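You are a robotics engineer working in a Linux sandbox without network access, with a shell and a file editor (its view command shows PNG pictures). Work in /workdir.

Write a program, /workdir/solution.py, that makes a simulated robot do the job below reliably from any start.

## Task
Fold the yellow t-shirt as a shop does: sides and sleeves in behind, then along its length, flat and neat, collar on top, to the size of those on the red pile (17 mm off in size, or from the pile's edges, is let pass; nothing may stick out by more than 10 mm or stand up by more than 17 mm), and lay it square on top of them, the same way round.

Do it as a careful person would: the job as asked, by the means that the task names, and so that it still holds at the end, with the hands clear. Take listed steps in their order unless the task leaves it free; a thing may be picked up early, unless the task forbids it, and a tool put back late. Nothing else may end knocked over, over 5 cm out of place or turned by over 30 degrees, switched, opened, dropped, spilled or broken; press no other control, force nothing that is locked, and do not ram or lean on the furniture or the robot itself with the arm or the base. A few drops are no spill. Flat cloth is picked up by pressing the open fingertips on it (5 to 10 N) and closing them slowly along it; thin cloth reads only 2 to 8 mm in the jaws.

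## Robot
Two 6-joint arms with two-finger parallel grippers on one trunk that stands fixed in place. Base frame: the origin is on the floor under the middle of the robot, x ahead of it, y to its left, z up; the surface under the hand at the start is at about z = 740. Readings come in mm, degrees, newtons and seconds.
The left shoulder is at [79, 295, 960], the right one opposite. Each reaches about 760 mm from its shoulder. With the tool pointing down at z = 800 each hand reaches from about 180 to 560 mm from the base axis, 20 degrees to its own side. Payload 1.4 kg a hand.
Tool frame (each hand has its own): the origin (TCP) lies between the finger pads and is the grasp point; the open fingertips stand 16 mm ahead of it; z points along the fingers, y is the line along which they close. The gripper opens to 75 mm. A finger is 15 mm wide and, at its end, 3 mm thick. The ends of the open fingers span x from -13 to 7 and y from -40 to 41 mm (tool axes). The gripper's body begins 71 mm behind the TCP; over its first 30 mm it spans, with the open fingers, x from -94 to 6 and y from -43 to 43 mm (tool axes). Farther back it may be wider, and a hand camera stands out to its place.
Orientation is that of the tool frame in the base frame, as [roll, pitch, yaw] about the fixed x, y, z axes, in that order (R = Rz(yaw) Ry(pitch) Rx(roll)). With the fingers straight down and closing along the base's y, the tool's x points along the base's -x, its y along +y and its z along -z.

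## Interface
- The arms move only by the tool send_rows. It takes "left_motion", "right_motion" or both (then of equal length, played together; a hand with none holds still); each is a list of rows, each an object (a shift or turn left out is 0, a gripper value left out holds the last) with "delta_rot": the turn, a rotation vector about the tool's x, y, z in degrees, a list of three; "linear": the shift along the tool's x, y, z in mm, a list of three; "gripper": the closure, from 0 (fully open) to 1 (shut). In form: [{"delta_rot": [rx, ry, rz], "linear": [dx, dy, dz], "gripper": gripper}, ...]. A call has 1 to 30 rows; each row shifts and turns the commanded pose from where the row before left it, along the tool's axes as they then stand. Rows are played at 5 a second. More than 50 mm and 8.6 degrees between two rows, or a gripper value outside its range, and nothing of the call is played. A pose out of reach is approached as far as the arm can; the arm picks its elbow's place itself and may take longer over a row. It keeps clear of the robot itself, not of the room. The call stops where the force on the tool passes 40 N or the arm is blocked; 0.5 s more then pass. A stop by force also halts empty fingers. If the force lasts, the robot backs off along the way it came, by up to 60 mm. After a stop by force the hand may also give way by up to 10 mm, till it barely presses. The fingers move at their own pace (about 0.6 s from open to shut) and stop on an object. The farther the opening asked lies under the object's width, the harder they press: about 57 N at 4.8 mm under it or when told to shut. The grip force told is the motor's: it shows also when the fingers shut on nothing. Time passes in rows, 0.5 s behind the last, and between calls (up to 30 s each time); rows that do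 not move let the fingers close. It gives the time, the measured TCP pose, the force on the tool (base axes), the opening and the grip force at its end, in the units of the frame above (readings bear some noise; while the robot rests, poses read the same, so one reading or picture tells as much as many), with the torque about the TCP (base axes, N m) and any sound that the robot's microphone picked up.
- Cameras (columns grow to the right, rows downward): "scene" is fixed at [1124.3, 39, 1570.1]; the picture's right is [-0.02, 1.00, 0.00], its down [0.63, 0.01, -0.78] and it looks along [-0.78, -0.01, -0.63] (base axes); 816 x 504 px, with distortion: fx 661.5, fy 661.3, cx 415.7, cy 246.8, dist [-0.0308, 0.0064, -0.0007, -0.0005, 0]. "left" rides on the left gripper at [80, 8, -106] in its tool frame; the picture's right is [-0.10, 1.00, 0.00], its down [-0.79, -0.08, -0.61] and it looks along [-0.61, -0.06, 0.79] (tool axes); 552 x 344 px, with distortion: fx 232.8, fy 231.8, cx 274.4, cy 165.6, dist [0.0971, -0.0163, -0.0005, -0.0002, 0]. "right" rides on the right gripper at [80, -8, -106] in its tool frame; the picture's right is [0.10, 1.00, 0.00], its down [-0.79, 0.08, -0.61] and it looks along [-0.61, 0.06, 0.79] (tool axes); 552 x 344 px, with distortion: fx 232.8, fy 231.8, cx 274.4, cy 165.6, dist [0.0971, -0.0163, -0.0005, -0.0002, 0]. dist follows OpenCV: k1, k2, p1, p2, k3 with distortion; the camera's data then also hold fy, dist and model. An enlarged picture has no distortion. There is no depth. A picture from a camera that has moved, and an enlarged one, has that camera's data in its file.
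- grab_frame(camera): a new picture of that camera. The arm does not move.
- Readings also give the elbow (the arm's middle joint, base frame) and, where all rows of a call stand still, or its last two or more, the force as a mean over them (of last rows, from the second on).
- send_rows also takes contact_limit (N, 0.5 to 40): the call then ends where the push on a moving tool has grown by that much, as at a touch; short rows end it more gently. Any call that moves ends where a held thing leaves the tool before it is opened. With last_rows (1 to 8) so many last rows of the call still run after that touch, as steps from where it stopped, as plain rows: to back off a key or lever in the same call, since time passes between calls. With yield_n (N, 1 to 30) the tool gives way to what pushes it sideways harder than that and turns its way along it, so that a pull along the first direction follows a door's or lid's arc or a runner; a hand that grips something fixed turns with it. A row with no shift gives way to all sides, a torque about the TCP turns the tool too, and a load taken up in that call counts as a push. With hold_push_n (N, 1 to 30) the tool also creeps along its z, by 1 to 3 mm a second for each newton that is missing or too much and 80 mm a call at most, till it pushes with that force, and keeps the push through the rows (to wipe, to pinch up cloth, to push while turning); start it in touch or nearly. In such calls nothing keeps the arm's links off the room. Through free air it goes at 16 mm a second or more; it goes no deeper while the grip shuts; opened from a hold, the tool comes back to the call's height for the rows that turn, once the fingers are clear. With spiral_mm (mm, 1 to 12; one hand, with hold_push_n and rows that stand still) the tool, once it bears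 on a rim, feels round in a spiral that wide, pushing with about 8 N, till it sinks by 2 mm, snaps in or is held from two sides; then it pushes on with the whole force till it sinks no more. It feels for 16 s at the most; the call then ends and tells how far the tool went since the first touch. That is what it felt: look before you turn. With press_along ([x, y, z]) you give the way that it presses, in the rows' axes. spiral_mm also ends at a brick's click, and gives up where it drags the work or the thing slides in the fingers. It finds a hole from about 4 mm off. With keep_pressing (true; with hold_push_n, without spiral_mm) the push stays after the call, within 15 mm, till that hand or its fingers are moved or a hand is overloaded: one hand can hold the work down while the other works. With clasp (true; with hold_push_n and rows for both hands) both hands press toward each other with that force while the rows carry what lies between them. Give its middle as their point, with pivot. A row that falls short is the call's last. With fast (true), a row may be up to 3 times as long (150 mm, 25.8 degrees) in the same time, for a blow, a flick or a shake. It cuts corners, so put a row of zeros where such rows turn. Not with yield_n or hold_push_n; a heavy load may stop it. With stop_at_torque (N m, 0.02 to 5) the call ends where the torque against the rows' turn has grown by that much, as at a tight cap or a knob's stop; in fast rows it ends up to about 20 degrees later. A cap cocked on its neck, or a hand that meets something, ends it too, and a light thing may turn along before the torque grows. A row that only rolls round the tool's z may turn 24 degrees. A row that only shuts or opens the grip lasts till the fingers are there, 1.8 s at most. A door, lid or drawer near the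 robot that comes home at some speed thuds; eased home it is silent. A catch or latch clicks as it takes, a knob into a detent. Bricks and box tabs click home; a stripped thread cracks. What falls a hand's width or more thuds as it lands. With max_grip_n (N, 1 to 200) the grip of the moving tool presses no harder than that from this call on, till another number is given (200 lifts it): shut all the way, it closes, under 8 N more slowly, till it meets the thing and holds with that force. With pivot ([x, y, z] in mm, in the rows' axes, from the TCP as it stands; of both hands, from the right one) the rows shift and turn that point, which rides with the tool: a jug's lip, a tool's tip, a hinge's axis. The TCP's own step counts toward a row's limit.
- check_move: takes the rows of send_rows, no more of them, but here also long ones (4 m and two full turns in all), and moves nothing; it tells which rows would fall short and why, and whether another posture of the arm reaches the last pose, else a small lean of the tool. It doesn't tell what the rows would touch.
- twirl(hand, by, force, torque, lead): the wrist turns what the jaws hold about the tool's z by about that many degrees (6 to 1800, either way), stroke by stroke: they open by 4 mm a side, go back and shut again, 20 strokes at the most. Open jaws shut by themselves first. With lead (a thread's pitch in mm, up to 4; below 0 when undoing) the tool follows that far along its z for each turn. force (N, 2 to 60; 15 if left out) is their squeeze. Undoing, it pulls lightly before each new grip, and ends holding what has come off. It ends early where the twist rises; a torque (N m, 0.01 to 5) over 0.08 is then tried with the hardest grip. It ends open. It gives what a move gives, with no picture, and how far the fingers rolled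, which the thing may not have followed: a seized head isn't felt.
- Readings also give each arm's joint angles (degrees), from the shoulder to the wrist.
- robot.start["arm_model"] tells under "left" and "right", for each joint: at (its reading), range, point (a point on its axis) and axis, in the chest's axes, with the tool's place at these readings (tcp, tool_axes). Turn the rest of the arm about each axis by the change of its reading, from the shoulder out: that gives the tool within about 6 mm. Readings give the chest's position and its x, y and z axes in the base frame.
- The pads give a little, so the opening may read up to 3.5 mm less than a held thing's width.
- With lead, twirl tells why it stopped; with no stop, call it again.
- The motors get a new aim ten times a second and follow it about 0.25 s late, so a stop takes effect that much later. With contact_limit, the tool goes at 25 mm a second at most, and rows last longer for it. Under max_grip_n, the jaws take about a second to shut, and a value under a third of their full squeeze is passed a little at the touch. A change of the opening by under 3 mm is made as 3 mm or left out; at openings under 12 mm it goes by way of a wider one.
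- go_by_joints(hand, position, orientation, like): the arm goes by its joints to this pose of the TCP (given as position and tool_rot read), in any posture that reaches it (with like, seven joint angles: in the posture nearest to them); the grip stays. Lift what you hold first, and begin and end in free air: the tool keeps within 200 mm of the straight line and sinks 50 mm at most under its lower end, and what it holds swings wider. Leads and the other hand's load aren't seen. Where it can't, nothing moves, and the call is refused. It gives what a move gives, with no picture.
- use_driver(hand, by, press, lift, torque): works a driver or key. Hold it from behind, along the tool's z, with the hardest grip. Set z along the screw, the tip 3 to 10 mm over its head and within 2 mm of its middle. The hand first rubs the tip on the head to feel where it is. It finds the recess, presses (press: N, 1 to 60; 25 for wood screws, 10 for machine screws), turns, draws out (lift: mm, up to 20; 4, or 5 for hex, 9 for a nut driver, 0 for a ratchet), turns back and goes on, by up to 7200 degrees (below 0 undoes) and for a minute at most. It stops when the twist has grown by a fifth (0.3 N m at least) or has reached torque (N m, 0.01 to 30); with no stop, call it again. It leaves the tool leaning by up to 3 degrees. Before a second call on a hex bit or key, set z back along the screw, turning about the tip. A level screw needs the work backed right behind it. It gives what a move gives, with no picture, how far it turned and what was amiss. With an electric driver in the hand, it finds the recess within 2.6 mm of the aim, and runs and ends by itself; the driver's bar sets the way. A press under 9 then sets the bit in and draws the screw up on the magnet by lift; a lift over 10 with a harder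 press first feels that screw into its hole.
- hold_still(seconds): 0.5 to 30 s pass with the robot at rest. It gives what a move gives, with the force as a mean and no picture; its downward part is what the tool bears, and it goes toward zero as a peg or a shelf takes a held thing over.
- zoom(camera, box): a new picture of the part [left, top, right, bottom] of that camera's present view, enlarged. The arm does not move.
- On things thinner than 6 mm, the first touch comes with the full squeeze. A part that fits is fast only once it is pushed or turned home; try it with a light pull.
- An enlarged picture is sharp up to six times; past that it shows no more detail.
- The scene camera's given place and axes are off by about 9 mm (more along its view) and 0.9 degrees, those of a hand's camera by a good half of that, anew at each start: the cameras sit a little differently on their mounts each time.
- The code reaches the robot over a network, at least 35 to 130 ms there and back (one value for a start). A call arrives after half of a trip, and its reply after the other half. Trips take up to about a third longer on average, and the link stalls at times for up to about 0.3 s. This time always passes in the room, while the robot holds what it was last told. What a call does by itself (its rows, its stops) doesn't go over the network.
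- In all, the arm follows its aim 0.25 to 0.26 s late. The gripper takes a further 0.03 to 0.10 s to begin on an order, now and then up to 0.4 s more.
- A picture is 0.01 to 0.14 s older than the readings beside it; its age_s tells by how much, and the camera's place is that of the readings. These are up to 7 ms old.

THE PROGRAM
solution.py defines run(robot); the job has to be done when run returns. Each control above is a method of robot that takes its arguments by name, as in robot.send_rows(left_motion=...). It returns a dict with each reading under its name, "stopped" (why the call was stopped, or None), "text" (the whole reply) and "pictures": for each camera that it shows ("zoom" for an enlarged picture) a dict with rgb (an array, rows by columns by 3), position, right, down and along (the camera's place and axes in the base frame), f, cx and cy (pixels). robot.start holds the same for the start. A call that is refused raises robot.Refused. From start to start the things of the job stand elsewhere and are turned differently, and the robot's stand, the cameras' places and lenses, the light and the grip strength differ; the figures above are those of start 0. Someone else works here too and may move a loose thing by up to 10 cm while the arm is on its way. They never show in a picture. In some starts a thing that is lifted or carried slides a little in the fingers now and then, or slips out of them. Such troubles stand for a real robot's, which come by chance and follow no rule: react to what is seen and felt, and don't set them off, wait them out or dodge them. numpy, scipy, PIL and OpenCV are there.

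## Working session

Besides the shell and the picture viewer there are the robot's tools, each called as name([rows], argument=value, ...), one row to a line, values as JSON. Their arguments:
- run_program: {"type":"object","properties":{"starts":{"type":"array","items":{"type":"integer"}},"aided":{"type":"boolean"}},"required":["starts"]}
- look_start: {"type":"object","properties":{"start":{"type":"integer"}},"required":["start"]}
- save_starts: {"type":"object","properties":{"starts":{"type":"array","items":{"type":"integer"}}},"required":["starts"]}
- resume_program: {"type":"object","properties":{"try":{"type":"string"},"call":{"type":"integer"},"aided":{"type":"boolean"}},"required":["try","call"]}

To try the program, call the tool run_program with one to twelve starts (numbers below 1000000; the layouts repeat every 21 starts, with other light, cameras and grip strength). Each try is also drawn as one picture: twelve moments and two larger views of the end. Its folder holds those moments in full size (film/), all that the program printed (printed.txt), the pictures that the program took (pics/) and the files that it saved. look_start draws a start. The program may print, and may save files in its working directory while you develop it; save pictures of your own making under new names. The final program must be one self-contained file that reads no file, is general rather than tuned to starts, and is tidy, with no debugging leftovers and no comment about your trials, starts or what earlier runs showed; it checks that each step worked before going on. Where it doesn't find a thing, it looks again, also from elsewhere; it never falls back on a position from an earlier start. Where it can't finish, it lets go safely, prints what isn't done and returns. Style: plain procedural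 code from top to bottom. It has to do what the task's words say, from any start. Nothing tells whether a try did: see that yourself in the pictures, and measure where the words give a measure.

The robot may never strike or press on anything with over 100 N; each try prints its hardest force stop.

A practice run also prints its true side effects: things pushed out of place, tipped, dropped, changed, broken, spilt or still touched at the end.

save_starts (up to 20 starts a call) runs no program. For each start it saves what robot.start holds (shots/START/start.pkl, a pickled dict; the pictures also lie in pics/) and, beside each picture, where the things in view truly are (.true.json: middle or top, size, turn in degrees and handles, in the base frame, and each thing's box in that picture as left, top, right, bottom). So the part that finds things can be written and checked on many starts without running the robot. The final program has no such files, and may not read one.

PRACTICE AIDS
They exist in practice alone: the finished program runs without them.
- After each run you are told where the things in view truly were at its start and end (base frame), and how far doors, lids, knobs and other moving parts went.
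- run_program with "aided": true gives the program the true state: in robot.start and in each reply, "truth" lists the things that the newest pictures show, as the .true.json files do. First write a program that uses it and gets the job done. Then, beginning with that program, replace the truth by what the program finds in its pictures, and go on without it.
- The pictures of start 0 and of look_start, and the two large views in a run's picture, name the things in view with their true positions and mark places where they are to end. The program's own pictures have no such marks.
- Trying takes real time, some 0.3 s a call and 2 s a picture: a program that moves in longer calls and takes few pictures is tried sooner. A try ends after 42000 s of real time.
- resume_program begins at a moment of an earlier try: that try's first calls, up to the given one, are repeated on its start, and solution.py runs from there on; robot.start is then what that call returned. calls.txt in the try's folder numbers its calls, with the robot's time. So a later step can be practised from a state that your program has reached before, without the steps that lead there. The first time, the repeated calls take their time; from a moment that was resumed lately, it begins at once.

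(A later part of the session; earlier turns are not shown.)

```bash
cd /workdir/dev; cat mock.py; cat t_feas.py | head -80
```

```text
"""Kinematic mock: the cloth does what is meant."""
import sys,io,contextlib,os; os.environ['OPENBLAS_NUM_THREADS']='1'
import lib
from lib import *
from t_feas import fake,blob,lay as LAY
S=pickle.load(open('/workdir/dev/setA.pkl','rb'))
diag=shape_of(np.unpackbits(S[45]['patch']).reshape(MAP_SHAPE)>0).outline
a,b=diag[diag[:,1].argmax()],diag[diag[:,1].argmin()]
DIAG=from_table(np.r_[(a+b)/2,bearing(a-b)+90],diag)   # cuff at +y
class Robot:
    Refused=RuntimeError; truth=[]; n=0
    def __init__(s):
        s.pose={h:tip_pose(AS_TOLD[h],PARKED) for h in HANDS}; s.pose={h:(t+T@TIP_TO_TCP,T) for h,(t,T) in s.pose.items()}; s.w=dict.fromkeys(HANDS,75.); s.gap=1e3; s.low=1e3; s.rows=0
    def note(s,*a,**k): pass
    def reply(s):
        d=dict(stopped=None,text='')
        for h,(p,T) in s.pose.items(): d[h+'_position']=p; d[h+'_tool_rot']=Rotation.from_matrix(T).as_euler('xyz',degrees=True); d[h+'_gripper_width']=s.w[h]
        return d
    def send_rows(s,fast=False,**k):
        for i in range(len(next(iter(k.values())))):
            for key,rows in k.items():
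                h=key[:-7]; p,T=s.pose[h]; r=rows[i]; s.pose[h]=p+T@r['linear'],T@twist(r['delta_rot'])
                assert length(np.array(r['linear']))<=(150 if fast else 50) and length(np.array(r['delta_rot']))<=(25.8 if fast else 8.6)
                if 'gripper' in r: s.w[h]=max(3,75*(1-r['gripper']))
            B=[arm_balls(AS_TOLD[h],read_joints(s.reply(),h)) for h in HANDS]; g=room_between(*B); l=min(room_around(x,740) for x in B); s.rows+=1
            who='<'.join(f.name for f in traceback.extract_stack()[-4:-2][::-1])+f'[{i}]'
            if l<-12 and 'let_go' in who: print('LOW',l,i,[(read_joints(s.reply(),h),tip_pose(AS_TOLD[h],read_joints(s.reply(),h))[0]) for h in HANDS])
            if g<s.gap: s.gap,s.gw=g,who
            if l<s.low and 'pinch' not in who: s.low,s.lw=l,who+('P' if min(room_around(x,0) for x in B)<=l else 'T')
        return s.reply()
def one(start,face):
    bot=fake(start); bot.robot=R=Robot(); bot.reply=R.reply(); bot.aim={h:PARKED.copy() for h in HANDS}; bot.aim_lost=set(); lib.DEV.peeks=False
    lib.V.far=108; lib.onto_line=lambda bot,marks,*a:{h:np.zeros(3) for h in marks}
    W=SimpleNamespace(poly=np.array(LAY[start]['yellow'][:2])+110*heading(np.arange(0,360,40.)),face=face,pose=None,log=[])
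    LO={h:lookouts(h) for h in HANDS}; rng=np.random.default_rng(start)
    def find_shirt(bot,near=None,height=3):
        travel(bot,{h:LO[h][rng.integers(2000)] for h in HANDS},75); return blob(W.poly)
    lib.find_shirt=find_shirt; lib.survey=lambda b:0; lib.find_pile=lambda b,n=None:0; lib.shows_front=lambda b,s,p:W.face
    def log(kind,move):
        W.log.append(f"{kind}{'' if W.pose is None else '@%.0f'%wrap(W.pose[2])}:{move.strain:.0f}"+(f'!gap{R.gap:.0f}:{R.gw}' if R.gap<19 else '')+(f'!low{R.low:.0f}:{R.lw}' if R.low<-3 else '')); R.gap=R.low=1e3
    def carry(bot,move):
        CARRY(bot,move); tips=[tip_pose(bot.arms[h],p[[0,-3]])[0][:,:2] for h,p in move.paths.items()]; k=move.kind
        if k=='line': W.poly=to_table(move.lay,[[15,0],[-200,70],[-480,0],[-200,-70]]); W.pose=None
        if k in('ends','shoulders'): side=np.sign(from_table(move.lay,tips[0][1])[1])
        if k=='ends': W.poly=to_table(move.lay,DIAG*[1,side])
        if k=='shoulders': W.pose=moved(move.lay,50+rng.normal()*5,rng.normal()*5,rng.normal()*2); W.own=SHIRT_CORNERS.copy(); W.face=W.face==(side>0)
        if k=='side': sd=np.sign(from_table(W.pose,tips[0][0])[1]); W.own=np.vstack([between(a,b,30) for a,b in zip(W.own,np.roll(W.own,-1,0))])[::3 if len(W.own)<50 else 30]; W.own=W.own[sd*W.own[:,1]<94]; i=np.argmax(length(W.own-np.roll(W.own,1,0))); W.own=np.insert(W.own,i,[[-20,94],[-430,94]] if sd>0 else [[-430,-94],[-20,-94]],0)
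        if k=='length': W.pose=pack_after(moved(W.pose,-215)); W.own=corners_of(FOLDED)
        if k=='tow': k+='(%.0f,%.0f)e%.0f'%(*move.dev['grip'],move.dev['err']); W.pose=moved(bot.pile.pose,8,-9,4)
        if k=='nudge': W.pose=bot.pile.pose
        if W.pose is not None: W.poly=to_table(W.pose,W.own)
        log(k,move); return True
    def sl(bot,move):
        SLIDE(bot,move); W.pose=np.r_[move.goal[:2]+(W.pose[:2]-W.cur[:2])@turn(2,move.goal[2]-W.cur[2])[:2,:2].T,move.goal[2]+W.pose[2]-W.cur[2]]; W.poly=to_table(W.pose,W.own); log('SLIDE',move)
    def mw(bot,shirt,pose,*a): W.cur=pose; return MW(bot,shirt,pose,*a)
    lib.carry_out=carry; lib.slide=sl; lib.make_way=mw
    def spoilt(bot,r): raise GiveUp('spoilt '+str(r))
    lib.dev_spoilt=spoilt; t=time.process_time()
    try: lib.do_job(bot)
    except GiveUp as e: W.log.append('FAIL '+str(e))
    except Exception: W.log.append('ERR '+traceback.format_exc())
    return f"{start} {'up' if face else 'dn'} {time.process_time()-t:.0f}s "+' '.join(W.log)
CARRY,SLIDE,MW=lib.carry_out,lib.slide,lib.make_way
def quiet(a):
    with contextlib.redirect_stdout(io.StringIO()) as f: r=one(*a)
    open(f'/tmp/mock_{a[0]}_{a[1]}.txt','w').write(f.getvalue()); return r
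if __name__=='__main__':
    from multiprocessing import Pool
    jobs=[(int(a.rstrip('ud')),f) for a in sys.argv[1:] for f in {'u':[True],'d':[False]}.get(a[-1],[True,False])]
    with Pool(2) as p:
        for r in p.imap(quiet,jobs): print(r,flush=True)
from dbg import *
import pickle
lay=pickle.load(open('/workdir/dev/layouts.pkl','rb'))
def fake(s):
    t=lay[s]['red'][0] if lay[s]['red'] else dict(centre=[720,-101],yaw=-45)
    return SimpleNamespace(arms=AS_TOLD,table=lay[s]['table'],table_z=740.,fold_back=True,pile=SimpleNamespace(pose=np.r_[t['centre'][:2],t['yaw']+90.],size=np.array([220.,184]),top=782.))
def blob(tips):
    p=np.zeros(MAP_SHAPE,'u1'); cv2.fillPoly(p,[np.round((np.array(tips)-MAP_ORIGIN)/CELL)[:,::-1].astype(np.int32)],1); return shape_of(p>0)
def show(n,m): print(f' {n}:',None if m is None else f'{getattr(m,"lay","")} c{getattr(m,"cost",0):.1f} s{m.strain:.1f}',end=';')
if __name__=='__main__':
  for s in map(int,sys.argv[1:]):
    bot=fake(s); t=time.time(); print(s,end=' ')
    m=plan_draw_out(bot,(np.array(lay[s]['yellow'][:2],float),0.)); show('draw',m)
    if not m: print(); continue
    o=to_table(m.lay,[[15,0],[-200,90],[-480,0],[-200,-90]]); m=plan_by_ends(bot,blob(o),o[[0,2]]); show('ends',m)
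    if not m: print(); continue
    o=to_table(m.lay,np.array([[0,255],[0,-255],[-300,-125]])*[1,m.side])
    for face in (True,False):
      for bot.fold_back in (True,False):
        h=plan_by_side(bot,blob(o),o[[2,1]],1,face); show(f'\n     side up={face} back={bot.fold_back}',h)
        if h and face==(h.side==1):
            pose=h.pose; print(' pose',pose,end='')
            for sg in ([h.side] if h.folds else [1,-1]):
                show('sl',plan_pull(bot,[(to_table(pose,CUFF_GRIP*[1,sg]),pose[2]+90)],[to_table(pose,[-143,-17*sg])]))
            show('len',plan_pull(bot,[(to_table(pose,[-416,0]),pose[2])],[to_table(pose,[-40,0])]))
            show('len2',plan_pull(bot,[(to_table(pose,[-416,y]),pose[2]) for y in(68,-68)],[to_table(pose,[-40,y]) for y in (68,-68)]))
            show('carry',plan_onto_pile(bot,np.r_[to_table(pose,[-222,0]),pose[2]],True,np.r_[to_table(bot.pile.pose,[-110,0]),bot.pile.pose[2]]))
    print('  t',round(time.time()-t),flush=True)
```

```bash
cd /workdir/dev; cat parts/p0_head.py parts/p3_hands.py
```

```text
"""Spread a crumpled yellow t-shirt, fold it as a shop does and lay it on the red pile.

Lengths are in mm and angles in degrees; places are in the robot's base frame.
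"""
import itertools
from types import SimpleNamespace

import cv2
import numpy as np
from scipy import ndimage
from scipy.optimize import least_squares, minimize
from scipy.spatial import cKDTree
from scipy.spatial.transform import Rotation

HANDS = ("left", "right")
SIDE = {"left": 1, "right": -1}
OTHER = {"left": "right", "right": "left"}
TABLE_HEIGHT = 740.0
PATIENCE = 1900.0                                        # seconds, after which no more is tried


class GiveUp(Exception):
    """A step could not be done; the text says which."""


class Spoilt(GiveUp):
    """The shirt doesn't lie as it should, and has to be spread out afresh."""


# ---------------------------------------------------------------- geometry

def turn(axis, degrees):
    """Rotation matrices about x, y or z (axis 0, 1 or 2)."""
    a = np.radians(np.asarray(degrees, float))
    i, j = (axis + 1) % 3, (axis + 2) % 3
    m = np.zeros(a.shape + (3, 3))
    m[..., axis, axis] = 1
    m[..., i, i] = m[..., j, j] = np.cos(a)
    m[..., j, i] = np.sin(a)
    m[..., i, j] = -np.sin(a)
    return m


def twist(vector):
    return Rotation.from_rotvec(vector, degrees=True).as_matrix()


def length(v):
    return np.linalg.norm(v, axis=-1)


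def unit(v):
    return v / np.maximum(length(v), 1e-9)[..., None]


def bearing(v):
    return np.degrees(np.arctan2(v[..., 1], v[..., 0]))


def heading(degrees):
    a = np.radians(degrees)
    return np.stack([np.cos(a), np.sin(a)], -1)


def wrap(degrees, period=360):
    return (degrees + period / 2) % period - period / 2


def at_height(xy, z):
    xy = np.asarray(xy, float)
    return np.stack(np.broadcast_arrays(xy[..., 0], xy[..., 1], z), -1)


def to_table(pose, points):
    """Points given in a flat frame (x, y, turn), as places on the table."""
    return np.asarray(points, float) @ turn(2, pose[2])[:2, :2].T + pose[:2]


def from_table(pose, points):
    return (np.asarray(points, float) - pose[:2]) @ turn(2, pose[2])[:2, :2]


def placed(poses, points):
    """Points given in each of many flat frames, as places on the table."""
    points = np.asarray(points, float)
    along = heading(poses[:, None, 2])
    return poses[:, None, :2] + along * points[:, :1] + along[..., ::-1] * [-1, 1] * points[:, 1:]


def moved(poses, x, y=0.0, degrees=0.0):
    """One or many flat frames, shifted along their own axes and then turned."""
    along = heading(poses[..., 2])
    return at_height(poses[..., :2] + x * along + y * along[..., ::-1] * [-1, 1], poses[..., 2] + degrees)


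def mirrored(point):
    return np.array([point, point], float) * [[1, 1], [1, -1]]


def corners_of(size):
    return np.asarray(size) / 2 * [[1, 1], [-1, 1], [-1, -1], [1, -1]]


def between(a, b, count):
    """So many even steps from a, left out, to b."""
    return np.linspace(a, b, max(int(np.ceil(count)), 1) + 1)[1:]


def disk(radius):
    return cv2.getStructuringElement(cv2.MORPH_ELLIPSE, (2 * radius + 1, 2 * radius + 1))
# ---------------------------------------------------------------- where the hands can work

UNFIT = 100.0                                            # the strain of a posture that can't be taken
EASY = 6.5                                               # the most strain for a move that has to be exact


def off_box(points, low, high):
    """Distance from points to a box, below 0 inside."""
    outside = np.maximum(low - points, points - high)
    return length(np.maximum(outside, 0)) + np.minimum(outside.max(-1), 0)


def off_pile(bot, points):
    return off_box(from_table(bot.pile.pose, points), -bot.pile.size / 2, bot.pile.size / 2)


def off_platform(points):
    return off_box(points, PLATFORM[0, :2], PLATFORM[1, :2])


def lying_room(bot, points):
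    """How far points lie inside the part of the table that is free and can be seen."""
    return np.minimum(np.minimum(table_room(bot, points) + 10, off_pile(bot, points) - 10), off_platform(points) + 20)


def pinching_room(bot, hand, points, jaws=None):
    """How far points lie inside the part of the table where a hand can pinch, with its jaws near a bearing if one is given."""
    way = points - bot.arms[hand].root[:2]
    reach = 662 if jaws is None else 545 + 1.3 * np.minimum(np.abs(wrap(bearing(way) - jaws, 180)) + 25, 90)
    return np.min([reach - length(way), off_platform(points) - 40, table_room(bot, points) - 20, off_pile(bot, points) - 35], 0)


def laying_room(bot, hand, points):
    """How far points lie inside the part of the table where a hand can put cloth down."""
    radius = length(points - bot.arms[hand].root[:2])
    return np.min([720 - radius, off_platform(points) - 40, off_pile(bot, points) - 35], 0)


def lifting_room(bot, hand, tips):
    return np.minimum(765 - length(tips - bot.arms[hand].root), length(tips[..., :2] - bot.arms[hand].root[:2]) - 190)


def pair_room(bot, places):
    """Roughly the room between the arms with their hands at these places, by hand; below 0 where they meet or cross."""
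    rooms = []
    for hand in HANDS:
        root = bot.arms[hand].root[:2]
        way, other = places[hand] - root, places[OTHER[hand]] - root
        along = np.clip((other * way).sum(-1) / length(way) ** 2, 0, 1)[..., None]
        behind = SIDE[hand] * wrap(bearing(other) - bearing(way)) > 0
        rooms.append(np.where(behind, -1, 1) * length(other - along * way))
    return np.where(np.maximum(*rooms) > 0, np.abs(rooms).min(0), -50) - 115


def ease(*rooms):
    """One figure for several margins, each given for a few points: the less, the easier."""
    return sum((np.exp(-np.maximum(room, 0) / 25) + np.maximum(-room, 0) / 4).sum(tuple(range(1, room.ndim))) for room in rooms)


def pinching_cost(bot, hands, poses, grips, jaws):
    """How hard it is for two hands to pinch at once; the grips and the bearing of the jaws are given in the frame of each pose."""
    places = dict(zip(hands, np.moveaxis(placed(poses, grips), 1, 0)))
    return ease(pair_room(bot, places),
                *(pinching_room(bot, hand, places[hand], None if jaws is None else poses[:, 2] + jaws) for hand in hands))


def all_poses(bot):
    """Places on the table near the arms, each with every bearing, that of the pile among them."""
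    poses = np.mgrid[0:860:20, -840:841:20, 0:360:7.5].reshape(3, -1).T + [0, 0, bot.pile.pose[2] % 7.5]
    return poses[(table_room(bot, poses[:, :2]) > 0) & (np.max([laying_room(bot, hand, poses[:, :2]) for hand in HANDS], 0) > -20)]


def best_few(poses, cost, count):
    """Indices of the cheapest poses that differ clearly from each other."""
    chosen = []
    for i in np.argsort(cost)[:600]:
        if all(length(poses[i, :2] - poses[j, :2]) + 3 * abs(wrap(poses[i, 2] - poses[j, 2])) > 45 for j in chosen):
            chosen.append(i)
    return chosen[:count]


# ---------------------------------------------------------------- postures for a move

PINCH_LEANS = np.array([-35.0, -25, -15, 0, 10, 20, 28, 35, 40, 44])
# Ways to hold a hand that carries cloth: its lean away from the shoulder, its lean sideways and its roll.
STANCES = np.array(list(itertools.product(range(-30, 121, 15), range(-60, 61, 20), range(-120, 121, 15))), float)


def crowding(gap):
    return 3 * np.exp(-np.maximum(gap, 0) / 15) + (gap < 7) * (UNFIT - gap / 3)


def strain(bot, hand, q, others=None):
    """How ill postures suit an arm, by the room left to its joints and around its links."""
    arm = bot.arms[hand]
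    balls = arm_balls(arm, q)
    gap = room_around(balls, np.where(off_pile(bot, balls[..., :2]) < BALL_RADII, bot.pile.top, bot.table_z))
    if others is not None:
        gap = np.minimum(gap, room_between(balls, others) - 16)
    room = joint_room(arm, q)
    return 3 * np.exp(-np.maximum(room, 0) / 7) + (room < 2) * (UNFIT - room) + crowding(gap)


def touching_postures(bot, hand, places, jaws, leans):
    """Postures with both fingertips on a level at these places, the jaws along these bearings."""
    tips = places + 7 * np.abs(np.sin(np.radians(leans)))[..., None] * [0, 0, 1]
    q = joints_for(bot.arms[hand], tips, pointing_down(jaws + 90, leans))
    return q, 0.5 * (leans / 40) ** 2 + 0.3 * (q[..., 5] / 90) ** 2


def stance_tools(arm, tips, stances):
    lean, sideways, roll = np.moveaxis(stances, -1, 0)
    return turn(2, bearing(tips - arm.root)) @ (turn(1, 180 - lean) @ turn(0, sideways) @ turn(2, roll))


def turn_about_vertical(tools, first):
    m = tools @ first.T
    return np.degrees(np.arctan2(m[..., 1, 0] - m[..., 0, 1], m[..., 0, 0] + m[..., 1, 1]))


def plan_hand(bot, hand, tips, jaws, turns, slack, others):
    """Postures that pinch at the first of these places of the tip and go through the rest, and how far they miss what is wanted.

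    The jaws should close along the bearing `jaws`, and then turn by `turns`. The two figures in `slack` tell
    by how many degrees each may be missed. Near the table the fingers should point down.
    """
    arm = bot.arms[hand]
    heights = tips[:, 2] - tips[[0, -1], 2].max()
    slacks = slack[1] * (1 + np.maximum(heights, 0) / 150)
    miss, leans = (x.ravel() for x in np.meshgrid(np.arange(0, 360, 10.0), PINCH_LEANS))
    q, cost = touching_postures(bot, hand, tips[0], jaws + miss, leans)
    rolls = q[:, 5:] + SIDE[hand] * (turns - wrap(bearing(tips - arm.root) - bearing(tips[0] - arm.root)))
    misses = (wrap(miss, 180) / slack[0]) ** 2
    best = np.argmin(cost + misses + strain(bot, hand, q, None if others is None else others[0])
                     + (np.maximum(np.abs(rolls) - 100, 0) / slacks).max(1) ** 2)
    start, first = q[best], tip_pose(arm, q[best])[1]

    tips, others = tips[1:], None if others is None else others[1:]
    tools = stance_tools(arm, tips[:, None], STANCES)
    q = joints_for(arm, tips[:, None], tools)
    costs = (strain(bot, hand, q, None if others is None else others[:, None])
             + tools[..., 2, 2] * (0.4 + 2.5 * np.exp(-np.maximum(heights[1:, None], 0) / 60))
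             + (wrap(turn_about_vertical(tools, first) - turns[1:, None]) / slacks[1:, None]) ** 2)
    kept = np.argsort(costs, 1)[:, :200]
    total, last, links = np.zeros(1), start[None], []
    for postures, cost, keep in zip(q, costs, kept):
        steps = total + (((postures[keep, None] - last) / 30) ** 2).sum(-1)
        links.append(steps.argmin(1))
        total, last = steps.min(1) + cost[keep], postures[keep]
    chosen = [total.argmin()]
    for link in links[:0:-1]:
        chosen.insert(0, link[chosen[0]])
    stances = STANCES[kept[np.arange(len(tips)), chosen]]
    rough, smooth = (joints_for(arm, tips, stance_tools(arm, tips, s))
                     for s in (stances, ndimage.gaussian_filter1d(stances, 0.8, axis=0, mode="nearest")))
    path = np.vstack([start, np.where(strain(bot, hand, smooth, others)[:, None] < UNFIT - 3, smooth, rough)])
    twisted = wrap(turn_about_vertical(tip_pose(arm, path[-1])[1], first) - turns[-1])
    return path, misses[best] + 0.5 * (twisted / slack[1]) ** 2


def plan_move(bot, tracks, jaws, turns, slack, combs=None):
    """A move for one or two hands: each pinches at the start of its track, carries along it, opens and combs on.

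    `tracks`, `jaws` and `combs` are given by hand; see plan_hand for the rest.
    """
    tracks = {hand: np.vstack([track, track[-1] + np.outer([0.5, 1], combs[hand] if combs else np.zeros(3))])
              for hand, track in tracks.items()}
    count = len(next(iter(tracks.values())))
    turns = np.r_[turns, [turns[-1]] * 2]
    balls = {hand: None if hand in tracks else arm_balls(bot.arms[hand], np.tile(PARKED, (count, 1))) for hand in HANDS}
    paths, misses = {}, {}
    for hand in list(tracks) * len(tracks):
        paths[hand], misses[hand] = plan_hand(bot, hand, tracks[hand], jaws[hand], turns, slack, balls[OTHER[hand]])
        balls[hand] = arm_balls(bot.arms[hand], paths[hand])
    total = sum(misses[hand] + strain(bot, hand, paths[hand], balls[OTHER[hand]]).max() for hand in paths)
    return SimpleNamespace(paths=paths, strain=total, opening=36.0, speeds=220.0, follows=np.zeros((2, 2)), trim=None,
                           neck=None, face_up=None)


def easiest(moves):
    return min(moves, key=lambda move: move.strain)


def plan_draw(bot, starts, ends, level, jaws, swing):
    """The move that pinches the cloth's edge at one or two places on a level and draws it a short way, turning by `swing`."""
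    share, heights = np.array([0, 0, 0.3, 0.7, 1, 1]), np.array([0, 16, 24, 24, 18, 12])
    tracks = [at_height(start + share[:, None] * (end - start), level + heights) for start, end in zip(starts, ends)]
    move = easiest(plan_move(bot, dict(zip(hands, tracks)), dict.fromkeys(hands, jaws), swing * share, (20, 10)) for hands in (HANDS, HANDS[::-1]))
    move.follows, move.speeds = np.eye(2), 120.0
    return move


def shifted(bot, hand, q, shift):
    tip, tool = tip_pose(bot.arms[hand], q)
    return joints_for(bot.arms[hand], tip + shift, tool)


def backed_off(bot, postures, heights):
    """For each hand's posture the postures that raise it by these heights, drawn back along its fingers as far as the arms need."""
    options, costs, balls = {}, {}, {}
    share = np.linspace(0, 1, 5)[:, None, None]
    for hand in HANDS:
        options[hand], costs[hand] = PARKED[None, None], np.zeros(1)
        if hand in postures:
            fingers = tip_pose(bot.arms[hand], postures[hand])[1][:, 2]
            ways = (1 - share) * [0, 0, 1] + share * fingers / min(fingers[2], -0.6)
            options[hand] = shifted(bot, hand, postures[hand], np.array(heights, float)[:, None] * ways)
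            costs[hand] = strain(bot, hand, options[hand]).mean(1) + share.ravel()
        balls[hand] = arm_balls(bot.arms[hand], options[hand])
    total = costs["left"][:, None] + costs["right"] + crowding(room_between(balls["left"][:, None], balls["right"]) - 16).mean(-1)
    best = dict(zip(HANDS, np.unravel_index(total.argmin(), total.shape)))
    return {hand: list(options[hand][best[hand]]) for hand in postures}


# ---------------------------------------------------------------- pinching and carrying

PINCH_FORCE = 7.0


def holding(bot, hand):
    return 0.8 < bot.reply[hand + "_gripper_width"] < 25


def come_down(bot, paths, heights, opening):
    """Bring the hands above the starts of their paths; a hand with none goes out of the way.

    Gives the postures at these heights through which they go on down, or None if they didn't get there.
    """
    ways = backed_off(bot, {hand: path[0] for hand, path in paths.items()}, (120, *heights))
    for _ in range(2):
        arrived = travel(bot, {hand: ways[hand][0] if hand in ways else PARKED for hand in HANDS}, opening)
        regain_aim(bot)
        if arrived:
            return {hand: way[1:] for hand, way in ways.items()}


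def pinch(bot, move):
    """Press the open fingertips on the cloth and close them slowly. Tells whether all hands hold cloth."""
    ways = come_down(bot, move.paths, (30, 4), move.opening)
    if not ways:
        return False
    for hand, path in move.paths.items():
        ways[hand] += [pushing(bot.arms[hand], path[0], [0, 0, -force]) for force in PINCH_FORCE + np.r_[-4, 0.15 * np.arange(-3, 4)]]
    return (play(bot, ways, [None] * 5 + [*between(move.opening, 13, 3), 0], np.r_[260, [130] * 9])
            and all(holding(bot, hand) for hand in ways))


def let_go(bot, combs):
    """Open the fingers, comb on through the postures given for each hand, and lift the hands off the cloth."""
    regain_aim(bot)
    paths = {hand: [shifted(bot, hand, joints_aimed(bot, hand), [0, 0, z]) for z in (0.5, 0)] + list(comb) for hand, comb in combs.items()}
    lifts = backed_off(bot, {hand: path[-1] for hand, path in paths.items()}, (25, 75, 140))
    slow = max(len(path) for path in paths.values()) + 1
    play(bot, {hand: paths[hand] + lifts[hand] for hand in paths}, [32], np.r_[[140] * slow, 300, 450])


def onto_marks(bot, marks):
    """The shifts that bring the hands to their marks."""
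    return {hand: np.clip(mark - tip_now(bot, hand), -15, 15) for hand, mark in marks.items()}


def carry_out(bot, move):
    """Pinch, carry and let go. Tells whether the cloth stayed in the fingers all the way.

    Where a hand has pinched a little off its mark, its track ends off by the matrix `move.follows` times as much.
    Before the hands let go, `move.trim(bot, marks)`, if given, tells how they still have to shift.
    """
    dev_move(bot, move)  #DEV
    if not pinch(bot, move):
        dev_note(bot, "missed", move)  #DEV
        let_go(bot, {hand: [] for hand in move.paths})
        return False
    dev_note(bot, "got", move)  #DEV
    paths = {}
    for hand, path in move.paths.items():
        off = (tip_now(bot, hand) - tip_pose(bot.arms[hand], path[0])[0])[:2]
        paths[hand] = shifted(bot, hand, path[1:], at_height(between(off, move.follows @ off, len(path) - 1), 0))
    marks = {hand: tip_pose(bot.arms[hand], path[-3])[0] for hand, path in paths.items()}
    done = (play(bot, {hand: path[:-2] for hand, path in paths.items()}, speed=move.speeds)
            and all(holding(bot, hand) for hand in paths))
    dev_note(bot, "laid" if done else "lost", move)  #DEV
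    if not done and any(holding(bot, hand) for hand in paths):
        regain_aim(bot)
        reached = sum(length(tip_pose(bot.arms[hand], path[:-3])[0] - tip_now(bot, hand)) for hand, path in paths.items()).argmin()
        play(bot, {hand: path[reached + 1:-2] for hand, path in paths.items()})
    for _ in range(2 if done and move.trim else 0):
        shifts = move.trim(bot, marks)
        dev_say("   trim", shifts, {h: tip_now(bot, h) - m for h, m in marks.items()})  #DEV
        trimmed = {hand: shifted(bot, hand, path[-3:], shifts[hand]) for hand, path in paths.items()}
        balls = [arm_balls(bot.arms[hand], trimmed.get(hand, PARKED)) for hand in HANDS]
        if max(length(shift) for shift in shifts.values()) < 6 or room_between(*balls).min() < 12:
            break
        paths = trimmed
        if not play(bot, {hand: path[:1] for hand, path in paths.items()}, speed=110):
            break
    dev_trimmed(bot, move, marks, done)  #DEV
    let_go(bot, {hand: path[-2:] if done else [] for hand, path in paths.items()})
    return done


# ---------------------------------------------------------------- sliding the shirt to where the arms can work

SLIDE_FORCE = 5.0


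def sliding_postures(bot, hand, track, angles):
    """A few ways, each with its strain, to keep the open fingertips on cloth that moves along a track and turns by these angles."""
    leans = np.arange(-35, 51, 2.5)
    jaws = np.arange(0, 360, 15.0)[:, None, None] + angles[:, None]
    q, cost = touching_postures(bot, hand, at_height(track[:, None], bot.table_z + 4), jaws, leans)
    cost = cost + strain(bot, hand, q)
    pick = np.round(ndimage.gaussian_filter1d(cost.argmin(2).astype(float), 0.8, axis=1, mode="nearest")).astype(int)
    q, cost = np.take_along_axis(q, pick[..., None, None], 2)[:, :, 0], np.take_along_axis(cost, pick[..., None], 2)[..., 0]
    cost = cost.max(1) + UNFIT * (np.abs(np.diff(q, axis=1)).max((1, 2)) > 60)
    return [(cost[i], q[i]) for i in np.argsort(cost)[:6]]


def places_to_press(bot, shirt, poses):
    """Choices of hands and of points in the shirt's frame by which it can be drawn through these poses, each with a cost."""
    cloth = from_table(poses[0], shirt.points[::150])
    if np.ptp(cloth, axis=0).max() < 300:
        middle = to_table(poses[-1], cloth.mean(0))
        return [((hand,), from_table(poses[-1], [middle + offset * unit(bot.arms[hand].root[:2] - middle)]), offset / 20)
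                for offset in (0, 40) for hand in HANDS]
    points = np.mgrid[-450:450:25, -250:251:25].reshape(2, -1).T.astype(float)
    points = points[map_value(shirt.distance, to_table(poses[0], points)) < -48]
    left, right = (x.ravel() for x in np.indices((len(points),) * 2))
    tracks = np.moveaxis(placed(poses, points), 1, 0)
    cost = (245 / (length(points[left] - points[right]) + 1)) ** 4
    for before, after in (poses[:2], poses[-2:]):
        ways = unit(from_table(before, to_table(after, cloth)) - cloth)
        pushed = np.maximum(((cloth - points[:, None]) * ways).sum(-1), 0) + 0.4 * length(cloth - points[:, None])
        cost += (np.minimum(pushed[left], pushed[right]) ** 2).mean(1) / 80 ** 2
    cost += 3 * (ease(pinching_room(bot, "left", tracks) - 25)[left] + ease(pinching_room(bot, "right", tracks) - 25)[right]
                 + ease(pair_room(bot, {"left": tracks[left], "right": tracks[right]}) - 15)) / len(poses)
    return [(HANDS, points[[left[i], right[i]]], (cost[i] - cost.min()) / 2) for i in np.argsort(cost)[:40:10]]


def plan_slide(bot, shirt, pose, goal, swing):
    """The move that presses on the shirt and slides it to a goal, while its middle goes straight and it turns by `swing`."""
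    middle = from_table(pose, shirt.points.mean(0))
    first, last = moved(pose, *middle), np.r_[to_table(goal, middle), pose[2] + swing]
    poses = moved(np.linspace(first, last, int(max(length(last[:2] - first[:2]) / 35, abs(swing) / 9, 2)) + 2), *-middle)
    rooms = lying_room(bot, placed(poses, from_table(pose, shirt.outline[::8]))).min(1)
    best = SimpleNamespace(strain=np.inf)
    if rooms.min() < min(rooms[0], rooms[-1], 0) - 8:
        return best
    for hands, points, extra in places_to_press(bot, shirt, poses):
        tracks = np.moveaxis(placed(poses, points), 1, 0)
        for choice in itertools.product(*(sliding_postures(bot, hand, track, poses[:, 2]) for hand, track in zip(hands, tracks))):
            paths = {hand: q for hand, (_, q) in zip(hands, choice)}
            gap = room_between(*(arm_balls(bot.arms[hand], paths.get(hand, PARKED)) for hand in HANDS)).min()
            total = extra + sum(cost for cost, _ in choice) + crowding(gap - 16)
            if total < best.strain:
                best = SimpleNamespace(strain=total, paths=paths, goal=poses[-1])
        if best.strain < 2.5:
            break
    return best


def slide(bot, move):
    dev_move(bot, move)  #DEV
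    ways = come_down(bot, move.paths, (40, 12), FULL_OPENING)
    if not ways:
        return
    for hand, q in move.paths.items():
        ahead = unit(np.gradient(tip_pose(bot.arms[hand], q)[0] * [1, 1, 0], axis=0))
        ahead[0] = 0
        ways[hand] += [q[0], *pushing(bot.arms[hand], q, SLIDE_FORCE * (0.4 * ahead[:, None] - [0, 0, 1]))]
    play(bot, ways, speed=np.r_[260, 130, 130, 130, [200] * (len(q) - 1)])
    dev_note(bot, "slid", move)  #DEV
    regain_aim(bot)
    play(bot, backed_off(bot, {hand: joints_now(bot, hand) for hand in ways}, (1, 30, 110)), speed=np.array([200, 200, 400]))


def make_way(bot, shirt, pose, cost_at, plan_at, present):
    """Slide the shirt toward a pose at which the next move is easy, and give the pose that it should then have.

    `cost_at` tells roughly how hard that move is at many poses, and `plan_at` plans it at one; `present` is its strain as things are.
    """
    middle = from_table(pose, shirt.points.mean(0))
    rim = cv2.approxPolyDP(cv2.convexHull(from_table(pose, shirt.outline).astype(np.float32)), 10, True)[:, 0]
    rim = np.vstack([rim, (rim + np.roll(rim, 1, 0)) / 2])
    middles = all_poses(bot)
    goals = moved(middles, *-middle)
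    rooms = lying_room(bot, placed(goals, rim)).min(1)
    middles, goals, rooms = (x[rooms > -15] for x in (middles, goals, rooms))
    cost = (cost_at(goals) + ease(rooms) + length(middles[:, :2] - shirt.points.mean(0)) / 250
            + np.abs(wrap(goals[:, 2] - pose[2])) / 60
            + ease(np.max([715 - length(middles[:, :2] - bot.arms[hand].root[:2]) for hand in HANDS], 0)))
    goals = goals[best_few(middles, cost, 6)]
    strains = np.array([plan_at(goal).strain for goal in goals])
    goals = goals[(strains < max(EASY - 2, strains.min() + 1)) & (strains < max(EASY - 2, present - 4))]
    for share, goal in itertools.product((1, 0.7, 0.45, 0.25), goals):
        swing = wrap(goal[2] - pose[2])
        for swing in [swing, swing - 360 * np.sign(swing)][:1 + (abs(swing) > 140)]:
            partway = np.r_[(1 - share) * to_table(pose, middle) + share * to_table(goal, middle), pose[2] + share * swing]
            move = plan_slide(bot, shirt, pose, moved(partway, *-middle), share * swing)
            if move.strain < 7:
                dev_say("make way", pose, "->", goal, "share", share)  #DEV
                slide(bot, move)
                return move.goal
    return None
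```

```bash
cd /workdir/dev; cat parts/p4_spread.py
```

```text
# ---------------------------------------------------------------- spreading the shirt

LONGEST_HANG = 520.0
TUG_GRIPS = mirrored([-10, 80])                          # on the shoulders, beside the collar


def way_up(first, top, level, hang, count=6):
    """Places through which a hand lifts cloth till it hangs free above `top`, and the share of the way."""
    share = np.linspace(0, 1, count + 1)
    heights = first[2] + 30 + (level + hang + 15 - first[2] - 30) * (1 - (1 - share) ** 1.3)
    return np.vstack([first, at_height(first[:2] + (top - first[:2]) * share[:, None] ** 1.3, heights)]), np.r_[0, share]


def way_down(lay, level, hang, run):
    """Places through which a hand lays hanging cloth out behind it; it draws the cloth at first and ends steeply."""
    share = np.array([0.87, 0.72, 0.56, 0.4, 0.26, 0.13, 0.05, 0])
    return at_height(lay[:2] - run * share[:, None] ** 1.35 * heading(lay[2]), level + 15 + hang * share)


def plan_draw_out(bot, grip, jaws, level):
    """The move that lifts the shirt at one grip and lays it out in a line, so that its lowest point trails."""
    lays = all_poses(bot)
    lying = [[-x, y] for x in (120, 300, 470) for y in (-90, 90)]
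    lays = lays[lying_room(bot, placed(lays, lying)).min(1) > -60]
    tops = moved(lays, -LONGEST_HANG)[:, :2]
    common = ease(lying_room(bot, placed(lays, lying)), off_platform(tops) - 30) + length(tops - grip) / 1500
    for ends in ([[0, 0], [-410, 40]], [[0, 0], [-480, -40]]):
        common += np.min([pinching_cost(bot, hands, lays, ends, None) for hands in (HANDS, HANDS[::-1])], 0) / 2
    options = []
    for hand in HANDS:
        cost = common + ease(laying_room(bot, hand, lays[:, :2]), pinching_room(bot, hand, grip[None]),
                             lifting_room(bot, hand, at_height(tops, bot.table_z + LONGEST_HANG + 15)))
        options += [(cost[i], hand, lays[i], tops[i]) for i in best_few(lays, cost, 3)]
    for _, hand, lay, top in sorted(options, key=lambda option: option[0]):
        track = np.vstack([way_up(at_height(grip, level), top, bot.table_z, LONGEST_HANG)[0],
                           way_down(lay, bot.table_z, LONGEST_HANG, LONGEST_HANG)])
        move = plan_move(bot, {hand: track}, {hand: jaws}, np.zeros(len(track)), (50, 1000))
        if move.strain < UNFIT - 3:
            move.kind, move.lay, move.lying = "line", lay, to_table(lay, lying + [[20, 0], [-LONGEST_HANG, 0]])
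            move.speeds = np.r_[150, [480] * 6, [400] * 5, [260] * 3]
            return move


def swing_to(hands, apart, lays, side):
    """How far the line between two hands turns, without their crossing, from the bearing `apart` to its place in each lay."""
    ahead = 90 * SIDE[hands[0]]
    return wrap(lays[..., 2] + 90 * side - ahead) - wrap(apart - ahead)


def laying_cost(bot, hands, lays, side, cloth):
    """How hard it is for two hands to lay hanging cloth out, the first hand ending on this side (1 left) of each lay."""
    ends, tops = (dict(zip(hands, np.moveaxis(placed(lays, mirrored([x, side * cloth.span / 2])), 1, 0))) for x in (0, -cloth.run))
    cost = ease(pair_room(bot, ends), pair_room(bot, tops))
    for hand in hands:
        cost += ease(710 - length(ends[hand] - bot.arms[hand].root[:2]), off_platform(ends[hand]) - 40, off_platform(tops[hand]) - 15,
                     lifting_room(bot, hand, at_height(tops[hand], bot.table_z + cloth.hang + 15)) + 10)
    return cost


def plan_lay(bot, hands, grips, jaws, lay, side, cloth):
    """The move that lifts cloth at two grips and lays it out."""
    apart = grips[0] - grips[1]
    swing = swing_to(hands, bearing(apart), lay, side)
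    up, share = way_up(at_height(grips.mean(0), bot.table_z), moved(lay, -cloth.run)[:2], bot.table_z, cloth.hang)
    middles = np.vstack([up, way_down(lay, bot.table_z, cloth.hang, cloth.run)])
    share = np.r_[share, np.ones(len(middles) - len(share))]
    spans = length(apart) + (cloth.span - length(apart)) * share
    halves = at_height(heading(bearing(apart) + swing * share) * spans[:, None] / 2, 0)
    move = plan_move(bot, dict(zip(hands, (middles + halves, middles - halves))), dict(zip(hands, jaws)), swing * share,
                     cloth.slack, dict.fromkeys(hands, np.r_[cloth.comb * heading(lay[2]), 0]))
    move.lay, move.speeds = lay, np.r_[150, [min(cloth.hang + 60, 380)] * (len(middles) - 5), [200] * 3]
    return move


def plan_spread(bot, kind, grips, jaws, cloth, lying, wanted):
    """The best move that lifts the shirt at two grips, stretches it and lays it out behind the hands; None if there is none.

    `lying` are points of the cloth in the frame of a lay in which the first grip ends on the left.
    `wanted(lays, side)` gives the further cost of each lay in which the first grip ends on that side.
    """
    options = []
    for side in (1, -1):
        lays = all_poses(bot)
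        rooms = lying_room(bot, placed(lays, np.vstack([lying * [1, side], mirrored([-cloth.run, 120])])))
        lays, rooms = lays[rooms.min(1) > -50], rooms[rooms.min(1) > -50]
        common = ease(rooms) + wanted(lays, side)
        for hands in (HANDS, HANDS[::-1]):
            cost = (common + laying_cost(bot, hands, lays, side, cloth) + pinching_cost(bot, hands, np.zeros((1, 3)), grips, None)
                    + 0.5 * (swing_to(hands, bearing(grips[0] - grips[1]), lays, side) / 120) ** 2)
            options += [(cost[i], hands, side, lays[i]) for i in best_few(lays, cost, 4)]
    best = None
    for cost, hands, side, lay in sorted(options, key=lambda option: option[0])[:8]:
        if best and best.cost < cost + 1.5:
            break
        move = plan_lay(bot, hands, grips, jaws, lay, side, cloth)
        move.kind, move.side, move.cost, move.lying = kind, side, cost + move.strain / 3, to_table(lay, lying * [1, side])
        if move.strain < UNFIT - 3 and (best is None or move.cost < best.cost):
            best = move
    return best


def regrip_cost(bot, poses, grips, jaws=None):
    return np.min([pinching_cost(bot, hands, poses, grips, jaws) for hands in (HANDS, HANDS[::-1])], 0)


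def plan_by_ends(bot, shirt, ends):
    """Spread a shirt that lies in a line by its two ends; if the first is a cuff, the shoulders come to trail."""
    grips, jaws = zip(*(grip_at_tip(shirt, end) for end in ends))
    cloth = SimpleNamespace(span=max(length(grips[0] - grips[1]) + 30, 450), hang=320, run=335, slack=(50, 70), comb=0)
    lying = np.vstack([mirrored(point) for point in ((10, 250), (-160, 200), (-310, 140))])

    def wanted(lays, side):
        return sum(regrip_cost(bot, lays, [[-175, way * 165], [-280, -way * 90]]) for way in (1, -1)) / 2

    return plan_spread(bot, "ends", np.array(grips), jaws, cloth, lying, wanted)


def shoulder_grips(shirt, pose, farthest):
    """Two places just inside the shoulders, as far from the collar as both run on unfolded, and that distance."""
    steps, facing = np.arange(7, farthest // 4 + 3), outward(shirt.outline, 4)
    runs = [(length(shirt.outline - to_table(pose, [0, side * 53])).argmin() + side * steps) % len(facing) for side in (1, -1)]
    unfolded = np.all([np.abs(side * wrap(facing[run] - pose[2]) - 33) < 32 for side, run in zip((1, -1), runs)], 0)
    last = max(np.cumprod(unfolded).sum() - 3, 0)
    return np.array([shirt.outline[run[last]] - 14 * heading(facing[run[last]]) for run in runs]), 4.0 * steps[last]


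def plan_by_shoulders(bot, shirt, pose, face_up, lays_done):
    """Lay the shirt out flat by its shoulders, if possible face down and where it is easily folded."""
    grips, distance = shoulder_grips(shirt, pose, 80 if face_up else 124)
    x, y = -13 - 0.42 * distance, 47 + 0.9 * distance
    dev_say("shoulders at", x, y, from_table(pose, grips))  #DEV
    cloth = SimpleNamespace(span=max(2 * y, length(grips[0] - grips[1])) + 8, hang=SHIRT_LENGTH + x, run=SHIRT_LENGTH + x + 45,
                            slack=(35, 30), comb=25)

    def wanted(lays, side):
        if face_up == (side < 0):
            return folding_cost(bot, moved(lays, -x)) + 0.3 * np.minimum(regrip_cost(bot, lays, TUG_GRIPS - [x - 10, 0]), 10)
        return 8 + 8 * lays_done + regrip_cost(bot, lays, mirrored([0, 125]), 0)

    move = plan_spread(bot, "shoulders", grips, [pose[2]] * 2, cloth, LYING_RIM - [x, 0], wanted)
    if move:
        move.neck, move.face_up = moved(move.lay, -x)[:2], face_up != (move.side < 0)
    return move


def plan_by_hem(bot, shirt, pose, face_up):
    """Lay the shirt out by the corners of its hem: face down if its face is known, else with the shoulders in reach."""
    grips = grips_near(shirt, pose, mirrored(HEM_CORNER), 13)
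    cloth = SimpleNamespace(span=max(length(grips[0] - grips[1]), 280) + 10, hang=415, run=450, slack=(45, 45), comb=25)
    lying = np.vstack([mirrored(point) for point in ((15, 155), (-130, 160), (-270, 220), (-350, 170), (-420, 60))])

    def wanted(lays, side):
        cost = regrip_cost(bot, lays, mirrored([-370, 125]), 0)
        return np.minimum(cost + 8, 0.7 * folding_cost(bot, moved(lays, -417, 0, 180))) if face_up == (side > 0) else cost + 8

    move = plan_spread(bot, "hem", to_table(pose, grips), [pose[2]] * 2, cloth, lying, wanted)
    if move:
        move.neck, move.face_up = moved(move.lay, -415)[:2], None if face_up is None else face_up != (move.side > 0)
    return move


def plan_tug(bot, shirt, yoke):
    """The short pull beside the collar that draws a ridge out of the yoke of a shirt whose body lies flat; else None."""
    pose = flat_pose(shirt, yoke, HEM_RIM, 0)
    if pose is None or off_box(from_table(pose, yoke[:2]), np.array([-70, -30]), np.array([-14, 30])) > 0:
        return None
    grips = grips_near(shirt, yoke, TUG_GRIPS, 11)
    move = plan_draw(bot, to_table(yoke, grips), to_table(pose, grips + [8, 0]), bot.table_z - 3, yoke[2], 0)
    move.kind, move.opening, move.lying, move.neck, move.face_up = "tug", 30.0, to_table(pose, LYING_RIM), pose[:2], False
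    dev_say("tug? strain %.1f" % move.strain, from_table(pose, yoke[:2]))  #DEV
    return move if move.strain < 4 * EASY else None


def plan_line(bot, shirt, last):
    """The move that draws the shirt out by a cuff, or else by the sharpest tip that a hand can reach."""
    out_of_reach = np.maximum(25 - np.max([pinching_room(bot, hand, shirt.outline) for hand in HANDS], 0), 0)
    cost = cloth_around(shirt, 40) + out_of_reach / 100
    if last and last.kind == "line":
        cost += 0.001 * from_table(last.lay, shirt.outline)[:, 0]
    else:
        cuff = to_table(match_rim(shirt, CUFF_RIM)[0], HALF_SHIRT[5:7])
        cost += 0.004 * length(shirt.outline[:, None] - cuff).min(1)
    return plan_draw_out(bot, *grip_at_tip(shirt, shirt.outline[cost.argmin()]), bot.table_z)


def plan_off_pile(bot, shirt):
    """The move that takes the shirt off the pile, if most of it lies there; else None."""
    if np.mean(off_pile(bot, shirt.points) < 0) < 0.6:
        return None
    rim = np.maximum(off_pile(bot, shirt.points), map_value(shirt.distance, shirt.points))
    distance = np.min([length(shirt.points - bot.arms[hand].root[:2]) for hand in HANDS], 0)
    cost = 5 * np.maximum(rim + 35, 0) + 3 * np.maximum(distance - 630, 0) + length(from_table(bot.pile.pose, shirt.points) - [100, 90])
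    return plan_draw_out(bot, shirt.points[cost.argmin()], bot.pile.pose[2], bot.pile.top)


def flat_pose(shirt, pose, part, leeway):
    """The pose of a shirt near the given one if this part of its body and shoulders lies flat; else None."""
    pose, _ = match_rim(shirt, BODY_RIM & part, pose[2] + np.arange(-36, 37, 3.0))
    gaps = rim_gaps(shirt, pose)[0]
    dev_say("flat?", pose, "gaps body %.0f yoke %.0f" % (gaps[part & BODY_RIM].max(), gaps[part & (RIM_X > -30)].max()))  #DEV
    return pose if gaps[part & (BODY_RIM | (RIM_X > -30))].max() < 15 + leeway else None


def sleeve_tip(shirt, pose, side):
    """The middle of the outermost part of a sleeve, in the shirt's frame."""
    x, y = from_table(pose, shirt.points).T * [[1], [side]]
    reach = np.max(y, where=x > -270, initial=0)
    return np.array([np.mean(x[(x > -270) & (y > reach - 35)]), side * reach])


def ready_pose(shirt, yoke, leeway):
    """The pose of a shirt, with its neck at `yoke`, that lies flat enough to be folded; else None."""
    pose = flat_pose(shirt, yoke, True, leeway)
    if pose is None or length(pose[:2] - yoke[:2]) > 22 + leeway:
        return None
    dev_say("sleeves", [sleeve_tip(shirt, pose, side) for side in (1, -1)], "neck", from_table(pose, yoke[:2]))  #DEV
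    return pose if min(side * sleeve_tip(shirt, pose, side)[1] for side in (1, -1)) > 172 - 2 * leeway else None


def plan_next_lay(bot, shirt, yoke, face_up, moves):
    """The lay by the shoulders or the hem for a shirt that lies partly open, after these kinds of moves; None if there is none."""
    move = yoke is not None and moves.count("shoulders") < 3 and plan_by_shoulders(bot, shirt, yoke, face_up, moves.count("shoulders"))
    if not move and moves.count("hem") < 3:
        hem = find_hem(shirt)
        move = hem is not None and plan_by_hem(bot, shirt, hem, face_up)
    return move


def spread(bot):
    """Work on the shirt till it lies flat and face down; gives it and its pose."""
    shirt, last, moves = find_shirt(bot, None, 8), None, []
    while bot.reply["time_s"] < PATIENCE:
        move = plan_off_pile(bot, shirt)
        if not move and len(shirt.points) * CELL ** 2 > 65000:
            yoke, face_up = find_yoke(shirt, last and last.neck), last and last.face_up
            if yoke is not None:
                face_up = shows_front(bot, shirt, yoke, bot.table_z + 3)
            if yoke is not None and not face_up:
                move = moves.count("tug") < 3 and moves[-2:] != ["tug"] * 2 and plan_tug(bot, shirt, yoke)
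                pose = None if move else ready_pose(shirt, yoke, 1.5 * max(len(moves) - 3, 0))
                if pose is not None:
                    return shirt, pose
            move = move or plan_next_lay(bot, shirt, yoke, face_up, moves)
        if not move and last and last.kind == "line":
            along = from_table(last.lay, shirt.outline)[:, 0]
            move = np.ptp(along) > 360 and plan_by_ends(bot, shirt, [tip_near(shirt, shirt.outline[i], 25) for i in (along.argmax(), along.argmin())])
        move = move or plan_line(bot, shirt, last)
        if not move:
            raise GiveUp("the shirt is not spread out: no hand can lift it")
        last = move if carry_out(bot, move) else None
        moves = [] if move.kind == "line" else moves + [move.kind]
        shirt = find_shirt(bot, move.lying if last else np.vstack([move.lying, shirt.outline[::20]]))
    raise GiveUp("the shirt is not spread out")
```

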